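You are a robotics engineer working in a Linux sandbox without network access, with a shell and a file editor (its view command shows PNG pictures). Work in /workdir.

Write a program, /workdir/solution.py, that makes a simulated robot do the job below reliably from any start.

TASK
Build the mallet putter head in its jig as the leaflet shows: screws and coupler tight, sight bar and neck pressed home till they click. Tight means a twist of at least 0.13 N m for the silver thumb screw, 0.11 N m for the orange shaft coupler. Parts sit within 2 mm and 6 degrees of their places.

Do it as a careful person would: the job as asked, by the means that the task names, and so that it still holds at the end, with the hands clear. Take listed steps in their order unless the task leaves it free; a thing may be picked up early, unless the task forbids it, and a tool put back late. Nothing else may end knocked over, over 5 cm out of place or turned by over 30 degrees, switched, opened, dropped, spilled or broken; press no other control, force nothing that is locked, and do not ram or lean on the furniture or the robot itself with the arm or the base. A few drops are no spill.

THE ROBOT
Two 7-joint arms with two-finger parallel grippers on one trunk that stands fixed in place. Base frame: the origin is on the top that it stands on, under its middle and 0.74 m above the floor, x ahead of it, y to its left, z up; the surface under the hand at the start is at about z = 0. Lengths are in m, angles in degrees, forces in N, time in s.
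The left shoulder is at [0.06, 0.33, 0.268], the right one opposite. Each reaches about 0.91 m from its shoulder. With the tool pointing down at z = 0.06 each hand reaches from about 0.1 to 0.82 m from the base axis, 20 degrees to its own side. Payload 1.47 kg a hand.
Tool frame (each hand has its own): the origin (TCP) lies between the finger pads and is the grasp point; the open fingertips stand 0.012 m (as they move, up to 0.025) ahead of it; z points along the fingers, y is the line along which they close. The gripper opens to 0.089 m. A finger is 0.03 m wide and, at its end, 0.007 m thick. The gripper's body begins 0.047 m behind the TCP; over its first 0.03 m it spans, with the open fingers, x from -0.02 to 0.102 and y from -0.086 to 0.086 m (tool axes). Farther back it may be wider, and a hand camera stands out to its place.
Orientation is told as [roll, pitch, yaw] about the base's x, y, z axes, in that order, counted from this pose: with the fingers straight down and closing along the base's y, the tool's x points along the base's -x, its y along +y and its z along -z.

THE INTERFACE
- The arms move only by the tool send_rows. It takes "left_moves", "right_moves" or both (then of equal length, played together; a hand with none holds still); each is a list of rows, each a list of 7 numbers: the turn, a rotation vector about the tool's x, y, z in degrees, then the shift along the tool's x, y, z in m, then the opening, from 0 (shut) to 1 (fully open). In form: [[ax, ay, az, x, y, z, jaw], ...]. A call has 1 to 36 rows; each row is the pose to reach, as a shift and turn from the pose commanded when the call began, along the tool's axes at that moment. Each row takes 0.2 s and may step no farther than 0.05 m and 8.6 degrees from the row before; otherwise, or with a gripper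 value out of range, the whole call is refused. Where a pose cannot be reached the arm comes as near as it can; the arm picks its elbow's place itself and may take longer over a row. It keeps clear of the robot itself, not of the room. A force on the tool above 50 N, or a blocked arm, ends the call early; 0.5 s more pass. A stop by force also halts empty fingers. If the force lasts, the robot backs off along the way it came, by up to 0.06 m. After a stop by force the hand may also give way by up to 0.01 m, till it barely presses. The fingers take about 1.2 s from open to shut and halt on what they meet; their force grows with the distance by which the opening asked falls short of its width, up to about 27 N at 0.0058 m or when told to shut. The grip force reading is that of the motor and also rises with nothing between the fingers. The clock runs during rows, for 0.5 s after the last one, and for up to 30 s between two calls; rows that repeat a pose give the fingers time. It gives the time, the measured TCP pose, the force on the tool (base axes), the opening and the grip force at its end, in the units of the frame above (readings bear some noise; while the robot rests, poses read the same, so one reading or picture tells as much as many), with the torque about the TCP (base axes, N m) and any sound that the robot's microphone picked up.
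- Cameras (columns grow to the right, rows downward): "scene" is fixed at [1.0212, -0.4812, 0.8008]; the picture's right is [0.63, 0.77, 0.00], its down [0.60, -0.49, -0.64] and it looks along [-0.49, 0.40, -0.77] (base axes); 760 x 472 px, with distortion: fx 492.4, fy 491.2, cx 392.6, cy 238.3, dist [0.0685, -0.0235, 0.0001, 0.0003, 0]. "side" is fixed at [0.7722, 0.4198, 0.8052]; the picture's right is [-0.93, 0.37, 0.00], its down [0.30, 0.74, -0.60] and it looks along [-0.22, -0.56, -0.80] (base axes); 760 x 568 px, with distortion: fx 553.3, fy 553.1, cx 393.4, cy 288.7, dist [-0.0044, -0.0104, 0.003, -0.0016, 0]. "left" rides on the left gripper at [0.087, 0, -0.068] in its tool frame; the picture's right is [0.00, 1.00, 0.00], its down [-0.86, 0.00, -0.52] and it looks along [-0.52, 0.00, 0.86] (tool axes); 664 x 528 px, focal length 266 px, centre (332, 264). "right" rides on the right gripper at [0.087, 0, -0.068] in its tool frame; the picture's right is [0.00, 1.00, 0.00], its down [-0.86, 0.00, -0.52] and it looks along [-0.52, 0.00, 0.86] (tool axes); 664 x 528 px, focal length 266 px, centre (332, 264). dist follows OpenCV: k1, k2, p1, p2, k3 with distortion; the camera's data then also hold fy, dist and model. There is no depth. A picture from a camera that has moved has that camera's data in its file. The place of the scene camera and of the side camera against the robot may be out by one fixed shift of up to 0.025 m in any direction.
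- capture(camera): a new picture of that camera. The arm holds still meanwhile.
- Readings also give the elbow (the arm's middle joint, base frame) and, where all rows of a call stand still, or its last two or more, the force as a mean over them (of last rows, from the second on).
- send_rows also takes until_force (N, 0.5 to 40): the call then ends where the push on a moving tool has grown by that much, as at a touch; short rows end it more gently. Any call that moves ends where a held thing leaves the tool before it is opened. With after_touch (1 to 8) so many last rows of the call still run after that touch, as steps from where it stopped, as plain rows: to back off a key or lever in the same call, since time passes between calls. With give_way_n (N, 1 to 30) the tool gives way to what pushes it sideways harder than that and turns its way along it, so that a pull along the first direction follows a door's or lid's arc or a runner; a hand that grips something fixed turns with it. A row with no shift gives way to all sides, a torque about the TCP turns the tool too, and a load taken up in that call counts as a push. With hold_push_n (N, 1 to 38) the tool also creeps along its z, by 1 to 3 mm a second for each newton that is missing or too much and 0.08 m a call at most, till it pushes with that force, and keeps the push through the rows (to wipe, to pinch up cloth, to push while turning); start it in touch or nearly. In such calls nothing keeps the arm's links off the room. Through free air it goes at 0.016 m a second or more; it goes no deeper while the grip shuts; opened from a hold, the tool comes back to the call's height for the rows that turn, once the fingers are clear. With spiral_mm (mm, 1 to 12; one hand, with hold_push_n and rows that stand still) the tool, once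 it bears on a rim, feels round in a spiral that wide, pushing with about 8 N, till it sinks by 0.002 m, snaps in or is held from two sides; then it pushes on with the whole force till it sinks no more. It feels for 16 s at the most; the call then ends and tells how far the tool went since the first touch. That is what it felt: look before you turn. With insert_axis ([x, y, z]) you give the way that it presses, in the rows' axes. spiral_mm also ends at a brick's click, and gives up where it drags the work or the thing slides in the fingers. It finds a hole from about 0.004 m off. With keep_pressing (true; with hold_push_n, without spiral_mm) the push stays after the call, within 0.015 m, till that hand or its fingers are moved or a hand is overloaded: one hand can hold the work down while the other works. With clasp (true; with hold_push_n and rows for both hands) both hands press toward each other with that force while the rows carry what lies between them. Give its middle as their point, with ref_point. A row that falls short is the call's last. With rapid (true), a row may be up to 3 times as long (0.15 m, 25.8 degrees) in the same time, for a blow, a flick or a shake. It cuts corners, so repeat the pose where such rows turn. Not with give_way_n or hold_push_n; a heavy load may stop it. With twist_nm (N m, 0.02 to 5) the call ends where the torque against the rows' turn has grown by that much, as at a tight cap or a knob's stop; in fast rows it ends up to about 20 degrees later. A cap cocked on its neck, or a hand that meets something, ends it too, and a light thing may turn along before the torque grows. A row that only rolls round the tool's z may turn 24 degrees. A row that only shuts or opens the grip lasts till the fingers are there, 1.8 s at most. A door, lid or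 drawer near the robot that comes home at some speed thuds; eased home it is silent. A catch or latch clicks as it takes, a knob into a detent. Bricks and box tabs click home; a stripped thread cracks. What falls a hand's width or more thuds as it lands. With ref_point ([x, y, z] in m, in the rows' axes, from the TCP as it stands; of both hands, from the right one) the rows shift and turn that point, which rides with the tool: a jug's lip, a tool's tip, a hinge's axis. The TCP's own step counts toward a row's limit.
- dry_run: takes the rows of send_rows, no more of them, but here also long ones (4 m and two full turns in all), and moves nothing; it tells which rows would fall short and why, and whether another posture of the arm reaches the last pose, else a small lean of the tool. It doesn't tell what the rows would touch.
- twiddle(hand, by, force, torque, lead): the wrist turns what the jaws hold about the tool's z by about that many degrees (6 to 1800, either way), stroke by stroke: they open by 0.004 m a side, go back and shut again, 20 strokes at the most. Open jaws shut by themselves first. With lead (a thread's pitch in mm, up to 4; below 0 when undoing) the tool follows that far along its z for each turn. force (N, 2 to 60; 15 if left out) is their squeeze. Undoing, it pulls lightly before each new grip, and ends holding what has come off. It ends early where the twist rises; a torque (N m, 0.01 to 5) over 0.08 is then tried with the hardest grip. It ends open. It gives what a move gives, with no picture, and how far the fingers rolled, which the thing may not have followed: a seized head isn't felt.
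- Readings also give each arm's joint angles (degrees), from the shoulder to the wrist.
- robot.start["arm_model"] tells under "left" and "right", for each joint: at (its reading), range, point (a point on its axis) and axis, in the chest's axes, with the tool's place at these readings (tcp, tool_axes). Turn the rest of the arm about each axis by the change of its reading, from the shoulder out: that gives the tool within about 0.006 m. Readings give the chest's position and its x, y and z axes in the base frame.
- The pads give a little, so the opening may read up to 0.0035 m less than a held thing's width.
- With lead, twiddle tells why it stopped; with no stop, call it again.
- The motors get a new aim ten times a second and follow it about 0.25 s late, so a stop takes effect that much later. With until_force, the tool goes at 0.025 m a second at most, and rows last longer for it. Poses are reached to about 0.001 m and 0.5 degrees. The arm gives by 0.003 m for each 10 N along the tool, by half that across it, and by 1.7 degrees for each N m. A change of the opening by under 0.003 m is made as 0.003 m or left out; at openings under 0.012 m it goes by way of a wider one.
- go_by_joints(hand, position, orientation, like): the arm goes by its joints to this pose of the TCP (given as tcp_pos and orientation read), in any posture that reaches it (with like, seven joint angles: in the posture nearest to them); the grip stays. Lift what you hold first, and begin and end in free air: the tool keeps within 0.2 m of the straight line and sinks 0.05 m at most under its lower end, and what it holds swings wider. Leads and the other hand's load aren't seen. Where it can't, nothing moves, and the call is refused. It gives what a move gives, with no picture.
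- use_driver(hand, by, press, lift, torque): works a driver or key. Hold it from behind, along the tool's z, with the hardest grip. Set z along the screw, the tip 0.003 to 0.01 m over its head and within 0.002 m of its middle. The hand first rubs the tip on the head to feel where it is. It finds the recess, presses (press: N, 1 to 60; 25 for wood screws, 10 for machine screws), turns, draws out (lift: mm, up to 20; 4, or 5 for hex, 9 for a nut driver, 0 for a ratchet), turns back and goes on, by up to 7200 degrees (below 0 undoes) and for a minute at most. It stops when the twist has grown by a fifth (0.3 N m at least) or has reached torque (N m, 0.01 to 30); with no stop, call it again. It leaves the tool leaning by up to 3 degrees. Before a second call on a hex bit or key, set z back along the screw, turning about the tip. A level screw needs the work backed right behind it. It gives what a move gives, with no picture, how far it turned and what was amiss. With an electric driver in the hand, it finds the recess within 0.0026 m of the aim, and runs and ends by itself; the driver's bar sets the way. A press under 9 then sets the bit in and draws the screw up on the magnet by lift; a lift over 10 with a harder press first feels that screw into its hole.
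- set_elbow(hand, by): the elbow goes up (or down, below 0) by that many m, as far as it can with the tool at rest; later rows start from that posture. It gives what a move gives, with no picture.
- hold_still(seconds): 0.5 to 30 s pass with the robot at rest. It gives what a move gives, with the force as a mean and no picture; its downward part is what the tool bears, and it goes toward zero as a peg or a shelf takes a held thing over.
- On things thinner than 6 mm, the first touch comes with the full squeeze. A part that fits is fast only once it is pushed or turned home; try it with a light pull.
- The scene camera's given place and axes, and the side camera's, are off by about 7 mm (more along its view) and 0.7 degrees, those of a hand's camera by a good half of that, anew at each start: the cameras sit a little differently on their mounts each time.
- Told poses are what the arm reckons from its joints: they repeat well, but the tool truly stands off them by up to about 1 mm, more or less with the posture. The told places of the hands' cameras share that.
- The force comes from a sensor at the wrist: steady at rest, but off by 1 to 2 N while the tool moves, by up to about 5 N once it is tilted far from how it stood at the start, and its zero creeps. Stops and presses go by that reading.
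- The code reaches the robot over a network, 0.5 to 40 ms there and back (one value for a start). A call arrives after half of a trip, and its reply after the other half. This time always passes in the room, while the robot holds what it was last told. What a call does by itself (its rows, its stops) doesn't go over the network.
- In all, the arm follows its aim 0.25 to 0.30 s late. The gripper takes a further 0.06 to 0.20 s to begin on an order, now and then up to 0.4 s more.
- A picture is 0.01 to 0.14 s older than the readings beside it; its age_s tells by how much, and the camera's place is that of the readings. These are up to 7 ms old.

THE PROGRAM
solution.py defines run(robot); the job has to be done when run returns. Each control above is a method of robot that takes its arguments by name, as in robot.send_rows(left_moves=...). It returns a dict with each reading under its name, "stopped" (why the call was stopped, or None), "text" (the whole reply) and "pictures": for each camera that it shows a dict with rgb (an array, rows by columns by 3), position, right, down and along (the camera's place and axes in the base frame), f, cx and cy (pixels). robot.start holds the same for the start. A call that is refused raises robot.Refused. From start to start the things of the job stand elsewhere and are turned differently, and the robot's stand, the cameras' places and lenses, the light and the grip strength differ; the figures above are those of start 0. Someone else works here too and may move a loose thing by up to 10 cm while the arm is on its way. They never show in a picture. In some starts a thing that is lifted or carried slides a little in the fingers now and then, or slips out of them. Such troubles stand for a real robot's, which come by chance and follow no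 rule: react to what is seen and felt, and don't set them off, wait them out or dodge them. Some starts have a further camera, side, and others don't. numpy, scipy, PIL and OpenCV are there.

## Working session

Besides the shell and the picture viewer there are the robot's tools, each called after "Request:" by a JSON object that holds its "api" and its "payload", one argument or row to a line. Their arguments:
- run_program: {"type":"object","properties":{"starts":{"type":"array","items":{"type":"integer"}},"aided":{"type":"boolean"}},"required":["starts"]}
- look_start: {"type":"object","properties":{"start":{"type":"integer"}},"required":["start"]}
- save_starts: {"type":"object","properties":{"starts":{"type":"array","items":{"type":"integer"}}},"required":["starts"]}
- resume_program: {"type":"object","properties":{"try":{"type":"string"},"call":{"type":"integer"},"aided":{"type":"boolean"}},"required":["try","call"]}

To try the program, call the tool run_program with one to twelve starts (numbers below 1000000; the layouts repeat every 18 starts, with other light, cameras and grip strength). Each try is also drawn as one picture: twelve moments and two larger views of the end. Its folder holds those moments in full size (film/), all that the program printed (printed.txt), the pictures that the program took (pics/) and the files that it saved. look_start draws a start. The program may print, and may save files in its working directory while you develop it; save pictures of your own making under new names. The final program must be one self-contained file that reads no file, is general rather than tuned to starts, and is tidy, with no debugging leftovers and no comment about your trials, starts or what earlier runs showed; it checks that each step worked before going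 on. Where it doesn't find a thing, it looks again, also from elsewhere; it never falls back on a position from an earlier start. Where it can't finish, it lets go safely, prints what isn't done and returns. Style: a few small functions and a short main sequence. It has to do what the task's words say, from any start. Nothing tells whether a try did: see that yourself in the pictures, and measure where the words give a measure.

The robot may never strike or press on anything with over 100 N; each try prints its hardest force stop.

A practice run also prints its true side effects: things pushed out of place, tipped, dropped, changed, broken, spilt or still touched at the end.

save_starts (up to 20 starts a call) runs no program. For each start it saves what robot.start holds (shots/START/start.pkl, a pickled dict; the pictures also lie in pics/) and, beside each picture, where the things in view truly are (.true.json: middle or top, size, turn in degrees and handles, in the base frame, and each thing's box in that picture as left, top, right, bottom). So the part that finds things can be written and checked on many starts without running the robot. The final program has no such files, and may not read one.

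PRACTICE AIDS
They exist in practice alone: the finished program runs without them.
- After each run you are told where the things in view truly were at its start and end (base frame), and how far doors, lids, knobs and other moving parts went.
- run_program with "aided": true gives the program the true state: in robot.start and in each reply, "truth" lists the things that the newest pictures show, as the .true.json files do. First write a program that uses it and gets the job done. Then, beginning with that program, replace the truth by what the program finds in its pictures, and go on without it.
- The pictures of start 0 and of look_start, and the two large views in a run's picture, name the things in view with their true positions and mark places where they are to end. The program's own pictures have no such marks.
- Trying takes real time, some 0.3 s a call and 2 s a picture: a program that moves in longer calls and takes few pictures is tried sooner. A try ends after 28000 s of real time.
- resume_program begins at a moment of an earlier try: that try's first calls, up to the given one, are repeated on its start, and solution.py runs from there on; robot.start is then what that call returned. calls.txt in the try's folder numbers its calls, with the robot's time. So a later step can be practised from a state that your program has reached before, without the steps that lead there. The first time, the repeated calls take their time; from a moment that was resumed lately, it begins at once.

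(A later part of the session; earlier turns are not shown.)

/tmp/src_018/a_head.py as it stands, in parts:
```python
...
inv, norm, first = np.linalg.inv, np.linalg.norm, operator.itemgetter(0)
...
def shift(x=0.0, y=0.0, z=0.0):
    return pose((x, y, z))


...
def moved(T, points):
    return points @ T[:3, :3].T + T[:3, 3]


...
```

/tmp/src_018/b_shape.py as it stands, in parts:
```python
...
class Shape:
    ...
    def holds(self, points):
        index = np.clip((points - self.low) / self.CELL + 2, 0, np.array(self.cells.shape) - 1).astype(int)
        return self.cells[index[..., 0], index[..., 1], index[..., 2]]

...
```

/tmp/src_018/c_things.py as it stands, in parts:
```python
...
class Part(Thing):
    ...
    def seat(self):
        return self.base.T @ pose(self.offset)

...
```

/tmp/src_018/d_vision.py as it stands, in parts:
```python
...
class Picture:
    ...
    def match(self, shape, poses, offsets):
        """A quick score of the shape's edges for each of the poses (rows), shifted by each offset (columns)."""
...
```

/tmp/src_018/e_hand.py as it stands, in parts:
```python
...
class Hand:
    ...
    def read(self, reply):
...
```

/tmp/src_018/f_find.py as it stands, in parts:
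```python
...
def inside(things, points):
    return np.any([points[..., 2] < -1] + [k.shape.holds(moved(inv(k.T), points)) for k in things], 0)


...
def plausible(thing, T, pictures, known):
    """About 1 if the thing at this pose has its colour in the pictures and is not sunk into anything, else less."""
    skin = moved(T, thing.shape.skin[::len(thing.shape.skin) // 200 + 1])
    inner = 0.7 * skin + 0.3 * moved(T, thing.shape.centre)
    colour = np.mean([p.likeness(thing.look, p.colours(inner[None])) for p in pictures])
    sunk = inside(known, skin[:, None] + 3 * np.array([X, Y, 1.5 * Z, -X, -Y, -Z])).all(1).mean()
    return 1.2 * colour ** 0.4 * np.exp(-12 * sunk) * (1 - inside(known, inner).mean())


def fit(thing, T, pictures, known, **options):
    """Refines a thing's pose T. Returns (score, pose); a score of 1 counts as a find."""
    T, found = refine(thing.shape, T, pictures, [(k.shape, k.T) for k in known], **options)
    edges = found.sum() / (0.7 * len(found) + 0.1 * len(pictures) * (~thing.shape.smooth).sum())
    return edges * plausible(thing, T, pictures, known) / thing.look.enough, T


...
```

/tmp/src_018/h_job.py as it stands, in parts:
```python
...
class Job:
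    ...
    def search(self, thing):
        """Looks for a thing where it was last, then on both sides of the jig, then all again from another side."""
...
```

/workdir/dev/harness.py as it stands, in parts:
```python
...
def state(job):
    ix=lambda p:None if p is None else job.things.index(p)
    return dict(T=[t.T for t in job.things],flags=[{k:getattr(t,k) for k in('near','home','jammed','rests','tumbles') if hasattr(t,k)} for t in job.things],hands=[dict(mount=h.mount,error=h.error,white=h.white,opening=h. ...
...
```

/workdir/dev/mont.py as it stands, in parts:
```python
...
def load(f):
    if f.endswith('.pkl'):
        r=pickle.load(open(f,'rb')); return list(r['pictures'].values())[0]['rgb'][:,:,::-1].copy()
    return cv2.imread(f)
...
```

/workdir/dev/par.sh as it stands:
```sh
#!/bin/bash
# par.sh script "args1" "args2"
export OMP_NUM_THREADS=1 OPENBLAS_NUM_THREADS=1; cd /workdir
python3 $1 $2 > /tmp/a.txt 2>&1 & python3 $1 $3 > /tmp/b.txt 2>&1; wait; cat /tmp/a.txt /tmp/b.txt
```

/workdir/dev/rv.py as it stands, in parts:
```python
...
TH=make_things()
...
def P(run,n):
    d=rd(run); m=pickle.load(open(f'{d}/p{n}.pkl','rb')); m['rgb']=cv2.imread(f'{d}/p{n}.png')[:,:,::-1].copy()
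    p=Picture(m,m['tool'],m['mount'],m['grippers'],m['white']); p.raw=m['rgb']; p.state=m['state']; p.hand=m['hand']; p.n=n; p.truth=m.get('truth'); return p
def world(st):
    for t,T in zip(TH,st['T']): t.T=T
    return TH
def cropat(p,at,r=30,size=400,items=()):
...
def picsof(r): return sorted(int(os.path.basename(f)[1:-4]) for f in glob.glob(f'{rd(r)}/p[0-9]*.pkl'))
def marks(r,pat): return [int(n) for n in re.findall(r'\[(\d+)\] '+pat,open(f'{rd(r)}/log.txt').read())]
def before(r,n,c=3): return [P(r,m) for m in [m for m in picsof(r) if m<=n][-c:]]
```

View /workdir/v/a.png

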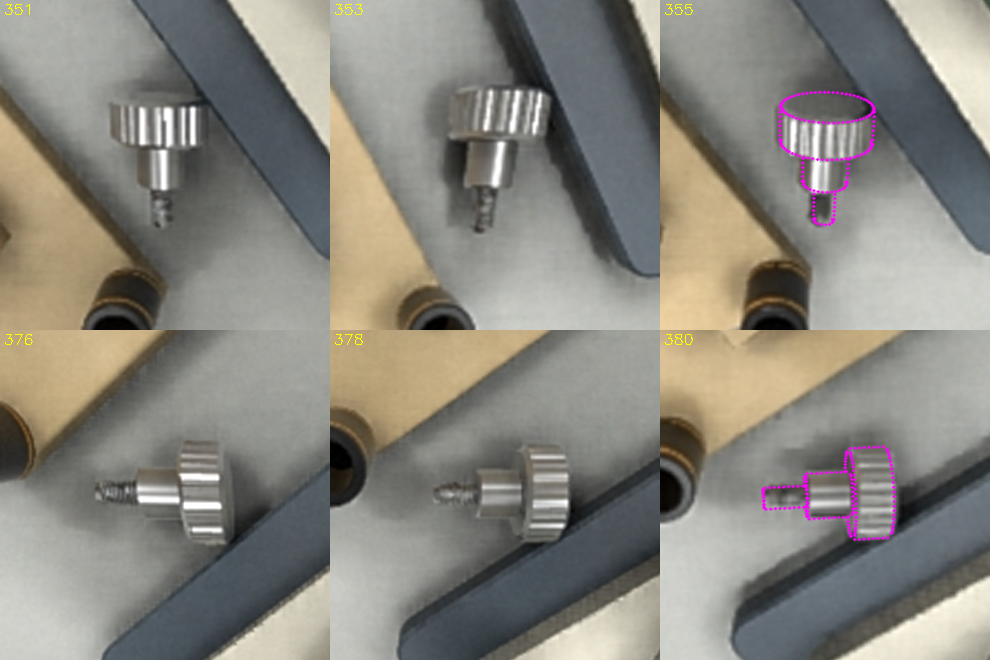

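```bash
cd /workdir; cat dev/held.py; grep -h "in_fingers" runs/018_*/log.txt | python3 -c "
import sys,re,numpy as np
for l in sys.stdin:
    m=re.search(r'in_fingers (.*) (\d\.\d\d) slid \[([^]]*)\] \[([^]]*)\]',l)
    s=np.array(m.group(3).split(),float); t=np.array(m.group(4).split(),float)
    if np.linalg.norm(s)>2.2 or np.linalg.norm(t)>8: print(l.strip())
"; grep -h "in_fingers" runs/018_*/log.txt | wc -l
```

```text
# collects in-hand cases with truth: (run, call, part index, expected T in tool frame, views, true slide)
exec(open('/workdir/dev/rv.py').read())
def cases(pattern='/workdir/runs/01[5]_*'):
    for d in sorted(glob.glob(pattern)):
        R=os.path.basename(d); lines=open(d+'/log.txt').read().split('\n'); pics=picsof(R)
        for k,l in enumerate(lines):
            m=re.match(r'\[(\d+)\] in_fingers',l)
            if not m: continue
            own=any('line_up' in x or 'measure_base' in x for x in lines[max(k-29,0):k] if x.startswith('['+m[1]+']')); ns=[n for n in pics if n<=int(m[1])][-(1 if own else 3):]
            st=pickle.load(open(f'{d}/p{ns[-1]}.pkl','rb')); hi=[i for i,h in enumerate(st['state']['hands']) if h['part'] is not None][0]; h=st['state']['hands'][hi]
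            tool=st['tool'] if own else st['grippers'][1][0]; part=TH[h['part']]; T=inv(h['grip'][1]); c=moved(tool@T,part.shape.centre)
            tr=[t for t in st['truth'] or [] if part.name.split()[-1] in t['name'] and 'board' not in t['name']]
            tr=min(tr,key=lambda t:norm(np.array(t['centre'])*1e3-c),default=None)
            off=None if tr is None or norm(np.array(tr['centre'])*1e3-c)>15 else (np.array(tr['centre'])*1e3-c)@tool[:3,:3]
            yield dict(run=R,n=int(m[1]),ns=ns,own=own,part=h['part'],T=T,tool=tool,off=off,tilt=tr and tr.get('tilt'),etilt=angle((tool@T)[:3,2],Z),line=l,width=h['grip'][2])
if __name__=='__main__':
    C=list(cases()); pickle.dump(C,open('/workdir/dev/held15.pkl','wb')); print(len(C),sum(c['off'] is not None for c in C))
    for c in C:
        if c['off'] is not None and (norm(c['off'])>2.2 or c['own'] and abs(c['tilt']-c['etilt'])>3): print(c['run'][2:],'own' if c['own'] else 'ho ',c['off'].round(1),c['tilt'],round(c['etilt']),c['line'].replace('in_fingers ',''))
[657] in_fingers neck 0.42 slid [-2.7 -0.1  0.3] [-0.1  3.8  0.4]
[117] in_fingers face insert 0.33 slid [ 2.6  0.2 -0.1] [ 0.5 16.9  0.1]
[614] in_fingers thumb screw 0.43 slid [-3.4  0.1  3. ] [-0.   1.2 -0. ]
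[106] in_fingers face insert 0.45 slid [-1.6  0.2 -0.3] [  0.7 -17.1   0.4]
160
```

```bash
cd /workdir; sed -i "s#'/workdir/runs/01\[5\]_\*'#'/workdir/runs/01[8]_*'#; s#held15.pkl#held18.pkl#" dev/held.py; timeout 300 python3 dev/held.py; python3 - <<'E'
exec(open('/workdir/dev/rv.py').read())
C=pickle.load(open('/workdir/dev/held18.pkl','rb'))
c=[c for c in C if c['run']=='018_start39' and c['n']==614][0]; print(c['off'],c['tilt'],c['etilt'])
ims=[]
p=P(c['run'],c['ns'][-1]); sh=TH[c['part']].shape; T=c['tool']@c['T']; at=moved(T,sh.centre)
U=c['tool']@shift(-3.4,0.1,3)@c['T']
cv2.imwrite('/workdir/v/a.png',np.hstack([cropat(p,at,22,430),cropat(p,at,22,430,[(sh,T)]),cropat(p,at,22,430,[(sh,U)])]))
E
```

```text
160 160
8_start38 own [-1.7 -0.2  1.6] 4 0 [474] thumb screw 0.43 slid [-0.   0.1  0.8] [ 0.   2.5 -0. ]
8_start38 own [-0.5 -0.2  0.5] 4 0 [537] thumb screw 0.40 slid [-0.8 -0.   1.1] [ 0.2 -4.3  0. ]
8_start39 own [ 0.1 -0.7 -0.1] 180 0 [439] blue weight 0.46 slid [ 0.2 -0.3  0.4] [-0.1 -0.6  0. ]
8_start40 own [ 0.5  0.1 -0.6] 180 0 [205] gold weight 0.59 slid [ 0.3  0.1 -0.4] [ 0.1 -3.7  0. ]
8_start40 own [-0.7  0.5  0.6] 4 0 [461] thumb screw 0.44 slid [-0.1  0.   0.3] [-0.   1.8 -0. ]
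8_start41 own [-0.5 -0.7 -0.4] 176 0 [166] blue weight 0.62 slid [-0.4 -0.   0.1] [-0.2 -0.1 -0. ]
8_start41 own [-0.5  0.1 -0. ] 4 0 [227] blue weight 0.67 slid [-0.6 -0.1 -0.1] [ 0.1  0.4 -0. ]
8_start41 own [-0.4 -0.3 -0.8] 178 0 [648] ferrule 0.44 slid [-0.1  0.  -1.1] [ 0.2  0.1 -0. ]
8_start42 own [-0.8  0.1 -0.7] 174 0 [149] blue weight 0.54 slid [-0.5  0.1 -0.1] [-0.1  1.  -0. ]
8_start44 ho  [-1.9 -0.2  1.9] 28 60 [106] face insert 0.45 slid [-1.6  0.2 -0.3] [  0.7 -17.1   0.4]
8_start44 own [-0.1 -0.1  2.5] 0 0 [179] blue weight 0.56 slid [1.5 0.1 0.9] [ 0.1 -3.3 -0. ]
8_start44 own [ 1.8 -0.3 -1.3] 0 0 [369] crown 0.49 slid [ 0.4 -0.   0.2] [ 0.1  0.  -0. ]
8_start46 own [0.6 0.6 0.1] 14 0 [348] gold weight 0.48 slid [0.2 0.6 0.3] [0.1 1.5 0. ]
8_start46 own [-0.6 -0.5 -1.5] 4 0 [564] thumb screw 0.41 slid [-0.9  0.4 -0.9] [-0.3  2.2  0. ]
8_start46 own [ 0.6 -0.2 -0.1] 4 0 [667] thumb screw 0.42 slid [ 0.  -0.1  0.1] [0.3 2.2 0. ]
8_start46 own [-0.6  0.1  1.3] 4 0 [728] sight bar 0.60 slid [-0.9 -0.1  1. ] [-0.6 -1.   0.5]
8_start47 own [ 0.3 -0.5 -0.2] 179 0 [221] gold weight 0.59 slid [-0.5 -0.2  0.3] [-0.1  3.6  0. ]
8_start47 own [ 0.1  0.8 -1.1] 4 0 [532] thumb screw 0.47 slid [-0.2 -0.1  0.1] [ 0.2  2.4 -0. ]
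[-0.55 -0.75 -0.53] 3 0.10000006566217519
```

View /workdir/v/a.png

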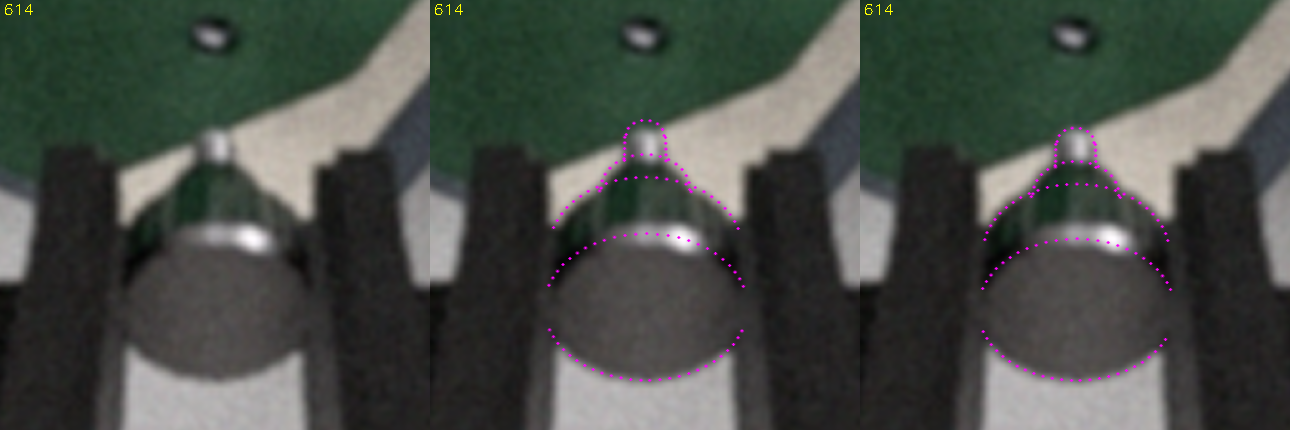

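```bash
cd /workdir; python3 - <<'E'
def sub(f,a,b):
    s=open(f).read(); assert s.count(a)==1,(f,a,s.count(a)); open(f,'w').write(s.replace(a,b))
sub('src/f_find.py',"""    return 1.2 * colour ** 0.4 * np.exp(-12 * sunk) * (1 - inside(known, inner).mean())
""","""    shared = (inside(known, inner) & thing.shape.holds(moved(inv(T), inner))).mean()
    return 1.2 * colour ** 0.4 * np.exp(-12 * sunk) * (1 - shared)
""")
E
cat > dev/seat.py <<'E'
exec(open('/workdir/dev/rv.py').read())
import sys
def seat_score(part,ps):
    known=[t for t in TH if t.T is not None and t is not part]
    s,T=max((fit(part, shift(z=z) @ part.seat, ps, known, spread=(1, 1, 3, 2, 2, 2)) for z in range(0, int(part.rim) + 1, 3)), key=first)
    keep=part.T; part.T=T; h=part.height; part.T=keep
    return s,h
for run in sys.argv[1:]:
    L=open(f'/workdir/runs/{run}/log.txt').read()
    for n,name,sc in re.findall(r'\[(\d+)\] check ([a-z ]+) (\d\.\d\d)',L):
        ps=before(run,int(n),3); st=ps[-1].state; world(st)
        k=[i for i in range(3,16) if TH[i].name==name and not (st['flags'][i]['home'] and st['T'][i] is not None and norm(st['T'][i][:3,3]-TH[i].seat[:3,3])<1e-6 and i<15 and TH[i+1].name==name and TH[i+1].height<np.inf or TH[min(i+1,15)].name==name and i<15 and st['T'][i+1] is not None and TH[i+1].height<np.inf)][0]
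        s,h=seat_score(TH[k],ps); print('FULL',name,f'{s:.2f} {h:.1f}',run,n,sc)
        if float(sc)<0.35: continue
        TH[k].T=TH[k].seat
        nxt={3:[4],4:[5,7],5:[6],6:[7],7:[8],8:[9,3],9:[10,12],10:[11,12],11:[12,13],14:[15]}.get(k,[])
        for j in nxt:
            if j>k: s,h=seat_score(TH[j],ps); print('EMPTY',TH[j].name,f'{s:.2f} {h:.1f}',run,n,flush=True)
    # empty insert seat and empty stud from the line-up views
    for name,j in ('face insert',3),('ferrule',14):
        m=marks(run,'CHECKPOINT fetched '+name)
        if not m: continue
        ns=[i for i in picsof(run) if i>m[0]][:2]; ps=[P(run,i) for i in ns]
        if ps[-1].state['T'][j] is not None or not any(h['part']==j for h in ps[-1].state['hands']): continue
        world(ps[-1].state); s,h=seat_score(TH[j],ps); print('EMPTY',name,f'{s:.2f} {h:.1f}',run,ns[-1],flush=True)
E
timeout 580 dev/par.sh dev/seat.py "018_start38 018_start41 018_start44 015_start18 015_start19 015_start22" "018_start46 018_start47 015_start23 015_start24 015_start29 015_start32 015_start33" > /tmp/seat.txt; python3 - <<'E'
import re,collections,numpy as np
D=collections.defaultdict(list)
for l in open('/tmp/seat.txt'):
    m=re.match(r'(FULL|EMPTY) ([a-z ]+) (\d\.\d\d) (\S+)',l)
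    if m: D[m[2],m[1]].append((float(m[3]),float(m[4])))
    else: print(l.strip()[:150])
for k in sorted(D):
    a=np.array(D[k]); fin=a[np.isfinite(a[:,1])]
    print(k,len(a),'min/med/max',a[:,0].min(),np.median(a[:,0]),a[:,0].max(),'| finite height: n',len(fin),'max',fin[:,0].max() if len(fin) else None,'h',np.round([fin[:,1].min(),fin[:,1].max()],1) if len(fin) else None)
E
```

```text
('blue weight', 'EMPTY') 26 min/med/max 0.1 0.13 0.16 | finite height: n 26 max 0.16 h [-0.4  3. ]
('blue weight', 'FULL') 26 min/med/max 0.92 1.08 1.21 | finite height: n 26 max 1.21 h [-0.7  3.3]
('coupler', 'EMPTY') 13 min/med/max 0.01 0.01 0.01 | finite height: n 13 max 0.01 h [-1.2  6.8]
('crown', 'EMPTY') 13 min/med/max 0.11 0.12 0.15 | finite height: n 13 max 0.15 h [-2.3 -0.6]
('crown', 'FULL') 13 min/med/max 1.35 1.57 1.75 | finite height: n 13 max 1.75 h [-0.5  0.4]
('damper', 'EMPTY') 13 min/med/max 0.09 0.1 0.12 | finite height: n 13 max 0.12 h [0.4 2. ]
('damper', 'FULL') 13 min/med/max 0.78 1.08 1.32 | finite height: n 13 max 1.32 h [-0.7 12.7]
('face insert', 'EMPTY') 10 min/med/max 0.54 0.875 0.97 | finite height: n 10 max 0.97 h [0.1 3. ]
('face insert', 'FULL') 13 min/med/max 1.21 1.38 1.58 | finite height: n 13 max 1.58 h [-0.7  0.2]
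('ferrule', 'EMPTY') 12 min/med/max 0.44 0.525 0.58 | finite height: n 12 max 0.58 h [-1.2  2.6]
('ferrule', 'FULL') 13 min/med/max 0.98 1.21 1.42 | finite height: n 13 max 1.42 h [-0.3  0.7]
('gold weight', 'EMPTY') 39 min/med/max 0.07 0.09 0.13 | finite height: n 39 max 0.13 h [-0.5  4.5]
('gold weight', 'FULL') 26 min/med/max 0.91 1.125 1.27 | finite height: n 26 max 1.27 h [-0.6  3.1]
('neck', 'FULL') 2 min/med/max 1.0 1.2 1.4 | finite height: n 2 max 1.4 h [0.3 1.7]
('sight bar', 'EMPTY') 13 min/med/max 0.03 0.19 0.37 | finite height: n 2 max 0.19 h [2.4 5.7]
('thumb screw', 'EMPTY') 13 min/med/max 0.16 0.21 0.3 | finite height: n 8 max 0.28 h [1.3 7.5]
```

```bash
cd /workdir; cat > dev/seat2.py <<'E'
exec(open('/workdir/dev/seat.py').read().split('for run in sys')[0])
for run in sys.argv[1:]:
    out=[]
    for held,j in ('sight bar',10),('sight bar',11),('neck',12):
        m=marks(run,'CHECKPOINT fetched '+held)
        if not m: continue
        ps=[P(run,i) for i in [i for i in picsof(run) if i>m[-1]][:3]]
        world(ps[-1].state); s,h=seat_score(TH[j],ps); out.append(f'{TH[j].name} {s:.2f} {h:.1f}')
    print(run,out,flush=True)
E
timeout 580 dev/par.sh dev/seat2.py "018_start38 018_start41 018_start44 015_start18 015_start19 015_start22" "018_start46 018_start47 015_start23 015_start24 015_start29 015_start32 015_start33"; grep -h "check thumb\|check coupler\|check sight\|check neck" runs/01[2-8]*/log.txt | cut -c1-100 | head -20
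```

```text
018_start38 ['thumb screw 1.20 1.1', 'thumb screw 1.13 -0.5', 'sight bar 1.57 0.4']
018_start41 ['thumb screw 1.19 0.3', 'thumb screw 1.19 -1.1', 'sight bar 1.75 0.5']
018_start44 ['thumb screw 1.03 -0.5', 'thumb screw 0.85 -0.4', 'sight bar 1.49 1.1']
015_start18 ['thumb screw 1.06 0.4', 'thumb screw 1.07 -0.9', 'sight bar 1.64 1.0']
015_start19 ['thumb screw 1.27 0.3', 'thumb screw 1.10 0.2', 'sight bar 1.66 1.4']
015_start22 ['thumb screw 1.23 1.1', 'thumb screw 1.17 0.3', 'sight bar 1.70 1.2']
018_start46 ['thumb screw 1.24 0.4', 'thumb screw 1.08 0.2', 'sight bar 1.28 0.8']
018_start47 ['thumb screw 1.25 0.7', 'thumb screw 1.17 -0.5', 'sight bar 1.84 1.3']
015_start23 ['thumb screw 1.04 0.0', 'thumb screw 1.13 -1.1', 'sight bar 1.69 1.0']
015_start24 ['thumb screw 1.15 0.3', 'thumb screw 1.06 -0.8', 'sight bar 1.76 1.2']
015_start29 ['thumb screw 1.11 -0.6', 'thumb screw 1.15 -1.0', 'sight bar 1.70 0.8']
015_start32 ['thumb screw 1.07 0.2', 'thumb screw 1.10 -0.6', 'sight bar 1.57 0.6']
015_start33 ['thumb screw 1.18 -0.6', 'thumb screw 1.28 -1.3', 'sight bar 1.75 0.8']
[448] check thumb screw 1.07 [-0.9  0.1  0.3] [0.1 0.9 0.1] home True
[598] check thumb screw 1.19 [-0.1 -0.  -1.1] [ 0.2  0.2 -0. ] home False
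[711] check sight bar 0.96 [-0.   0.1  0.9] [-0.7  0.6  0.5] home True
[738] check neck 0.89 [ 0.7 -0.7 -0.1] [-0.4 -0.3 -0.9] home True
[931] check coupler 1.31 [-0.5  0.4  1.6] [-0.3  0.1 -0. ] home False
[380] check thumb screw 1.26 [-1.2  0.8  0.2] [0.4 1.4 0. ] home True
[504] check thumb screw 1.34 [ 0.1 -0.6 -1.4] [0.6 0.4 0. ] home False
[573] check sight bar 0.89 [-0.1 -0.1  0.4] [-0.2  0.3  0.4] home True
[601] check neck 0.99 [ 1.4 -0.7  1. ] [-0.1 -0.8  0.3] home True
[808] check coupler 1.35 [-0.7  0.6  2.4] [-0.3 -0.  -0.1] home False
[958] check coupler 1.36 [-0.2 -0.3  0.9] [ 0.2 -0.1  0.1] home False
[1108] check coupler 1.38 [-0.5 -0.   1.3] [-0.   0.3  0. ] home False
[1246] check coupler 1.38 [-0.3  0.1  1.4] [-0.1  0.  -0. ] home False
[1396] check coupler 1.41 [-0.1  0.3  1.7] [ 0.1 -0.1 -0. ] home False
[1546] check coupler 1.34 [-0.   0.1  1.2] [0.1 0.1 0. ] home False
[1696] check coupler 1.39 [-0.1  0.4  1.4] [ 0.1  0.1 -0. ] home False
[1846] check coupler 1.34 [-0.2 -0.1  1.3] [ 0.1 -0.2  0. ] home False
[1972] check coupler 1.42 [-0.   0.   1.9] [-0.1 -0.1  0.1] home False
[2122] check coupler 1.37 [-0.2  0.1  1.1] [0.1 0.1 0.1] home False
[435] check thumb screw 1.58 [-1.1 -0.4  0.8] [ 0.7 -0.5 -0. ] home False
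```

```bash
cd /workdir; python3 - <<'E'
import glob,re,numpy as np
rows=[]
for f in sorted(glob.glob('runs/01[458]_*/log.txt')):
    L=open(f).read().split('\n')
    for i,l in enumerate(L):
        m=re.search(r"FAILED Failed\('the (.*) slipped",l)
        if not m: continue
        prev=[x for x in L[:i] if ' p=[' in x][-1]; p=np.array(re.search(r'p=\[([^]]*)\]',prev)[1].split(),float)
        inj=any('INJECT' in x for x in L[i-3:i])
        fs=[]
        for x in L[i+1:]:
            q=re.search(r'find '+m[1]+r' (\d\.\d\d) \[([^]]*)\]',x)
            if q:
                fs.append(q)
                if float(q[1])>.95 or len(fs)>5: break
        if not fs: continue
        at=np.array(fs[-1][2].split(),float)
        rows.append((m[1],f[5:16],'inj' if inj else 'REAL',p.round(0),at.round(0),round(np.hypot(*(at-p)[:2])),fs[-1][1],len(fs)))
for r in sorted(rows,key=lambda r:(r[0],r[5])):
    if r[5]>45 or r[7]>1: print(*r)
print(len(rows))
E
python3 -c "
import json,glob
for n in (3,7,9):
    f=glob.glob(f'/workdir/shots/{n}/pics/*scene.true.json')[0]
    d=json.load(open(f)); d=d if isinstance(d,list) else d.get('things',d)
    print([{k:v for k,v in t.items() if k!='box'} for t in d if 'leaflet' in t['name']])
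"; sed -n 1,14p dev/leaf.py | cut -c1-220
```

```text
blue weight 018_start45 inj [411. -58.  78.] [365. -59.   0.] 46 1.41 1
coupler 018_start41 inj [501. 141. 197.] [572. 142.   9.] 71 1.81 1
coupler 014_start35 REAL [522. 218. 167.] [537. 310.  18.] 92 1.75 1
crown 015_start21 REAL [579.  59.  77.] [591.  43.  21.] 20 1.51 4
face insert 018_start44 inj [606. -20.  80.] [652. -21.   2.] 46 1.61 1
face insert 018_start39 inj [529.  40. 234.] [372. 133.   2.] 182 1.04 1
ferrule 018_start36 inj [573. -18. 145.] [538.   5.  29.] 42 1.45 5
ferrule 018_start39 inj [573.  82. 139.] [586.  29.  15.] 55 0.62 6
ferrule 018_start40 inj [513. 144. 142.] [608. 134.  11.] 95 0.57 6
gold weight 018_start43 inj [534. 100.  81.] [544. 100.  33.] 10 1.13 4
gold weight 018_start46 REAL [ 562. -317.   77.] [ 644. -382.    0.] 105 1.93 1
gold weight 018_start45 inj [433. -61.  78.] [ 468. -187.   10.] 131 0.29 6
neck 014_start26 REAL [553.  83. 123.] [535. 140.   7.] 59 1.38 1
neck 014_start26 REAL [477. 319.  87.] [463. 251.   9.] 69 1.37 1
neck 018_start38 inj [493.  93. 124.] [673.  97.   7.] 180 1.23 1
sight bar 018_start42 inj [520.  90.  93.] [472. 133.  31.] 64 0.99 2
sight bar 018_start40 inj [464. 181.  96.] [403. 148.  11.] 69 1.26 1
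sight bar 018_start43 inj [530. 141.  93.] [362.  90.  22.] 175 1.01 4
thumb screw 014_start31 REAL [554. 454. 146.] [590. 420.   1.] 49 1.52 1
thumb screw 014_start31 REAL [528. 471.  52.] [557. 427.   1.] 54 1.45 1
thumb screw 018_start41 inj [636. 266.  43.] [584. 284.   1.] 55 1.38 1
thumb screw 018_start46 inj [529. -61. 190.] [ 549. -116.   46.] 58 1.39 1
thumb screw 018_start47 inj [446.  10.  98.] [418. -51.  28.] 67 1.42 1
thumb screw 014_start12 REAL [520. 312. 152.] [443. 347.  26.] 84 1.22 1
thumb screw 015_start24 REAL [518. 165. 152.] [423. 172.   2.] 95 1.35 1
thumb screw 018_start41 inj [501. 140. 173.] [509.  45.  12.] 95 1.45 1
thumb screw 018_start46 REAL [ 466. -495.   90.] [ 373. -432.    2.] 113 1.29 1
thumb screw 018_start46 inj [530. -60. 173.] [ 469. -162.   12.] 119 1.35 1
thumb screw 014_start26 REAL [486. 386. 147.] [411. 481.   2.] 121 1.44 1
thumb screw 018_start42 inj [531.  90. 188.] [577. -22.   1.] 121 1.42 1
thumb screw 018_start44 inj [528.  40. 188.] [686. 137.   1.] 186 1.15 1
thumb screw 018_start40 inj [531. 140. 185.] [338. 146.  29.] 194 0.96 4
thumb screw 018_start39 inj [530.  40. 170.] [ 397. -122.    2.] 209 1.37 1
74
[{'name': 'putter leaflet', 'centre': [0.261, 0.069, 0.133], 'size': [0.42, 0.193, 0.265], 'yaw': 100.0, 'tilt': 0, 'foot_top_z': [0.0, 0.265]}]
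[{'name': 'putter leaflet', 'centre': [0.258, 0.196, 0.133], 'size': [0.42, 0.193, 0.265], 'yaw': 92.0, 'tilt': 0, 'foot_top_z': [0.0, 0.265]}]
[{'name': 'putter leaflet', 'centre': [0.189, 0.02, 0.133], 'size': [0.42, 0.193, 0.265], 'yaw': 87.0, 'tilt': 0, 'foot_top_z': [0.0, 0.265]}]
exec(open('/workdir/dev/rv.py').read())
LEAF={0:(245,-21,103),1:(260,-8,81),2:(241,73,91),3:(261,69,100),4:(247,101,87),5:(226,20,99),6:(246,108,88),7:(258,196,92),8:(260,154,79),9:(189,20,87),10:(239,-116,90),11:(248,39,90),12:(243,59,79),13:(260,-25,98),14:(
def clearance(T,w,lay,top):
    x,y,a=LEAF[lay]; q=moved(inv(pose((x,y,0),(0,0,a-90)))@T,edge_points(gripper_boxes(round(w))))
    A,B=np.array([96.,0]),np.array([top,265.]); d=B-A; u=q[:,[0,2]]-A; t=np.clip(u@d/(d@d),0,1); e=u-t[:,None]*d
    side=np.sign(e@[d[1],-d[0]]); dist=norm(e,axis=1); dy=np.maximum(abs(q[:,1])-210,0)
    return np.where((side<0)&(t<1)&(dy==0),-dist,np.hypot(np.where((side<0)&(t<1),0,dist),dy)).min()
if __name__=='__main__':
    p=P('014_start32',6); L=pose((296,94,0),(0,0,11))
    for top in (0,-30,-60,-90):
        u=p.pixels(moved(inv(p.camera)@L,np.array([[96+(top-96)*k,-210,265*k] for k in np.linspace(0,.8,50)]))); print(top,np.interp(660,u[:,0],u[:,1]))
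    for d in sorted(glob.glob(f'/workdir/runs/{sys.argv[1]}_*')):
        lay=int(d.split('start')[1])%18; out=[]
        for l in open(d+'/log.txt'):
```

```bash
cd /workdir; ls; wc -l src/*
```

```text
dev
pics
runs
shots
solution.py
src
start0
v
   82 src/a_head.py
  126 src/b_shape.py
   65 src/c_models.py
  109 src/c_things.py
  178 src/d_vision.py
  133 src/e_hand.py
  199 src/f_find.py
  129 src/g_grip.py
  438 src/h_job.py
   11 src/z_run.py
 1470 total
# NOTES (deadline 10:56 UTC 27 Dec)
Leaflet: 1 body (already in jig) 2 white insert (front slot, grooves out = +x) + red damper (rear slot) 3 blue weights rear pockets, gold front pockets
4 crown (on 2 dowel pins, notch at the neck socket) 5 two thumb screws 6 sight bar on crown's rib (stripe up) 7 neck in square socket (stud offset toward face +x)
8 ferrule over stud 9 coupler (KNURL DOWN, thin sleeve with bore up).
```

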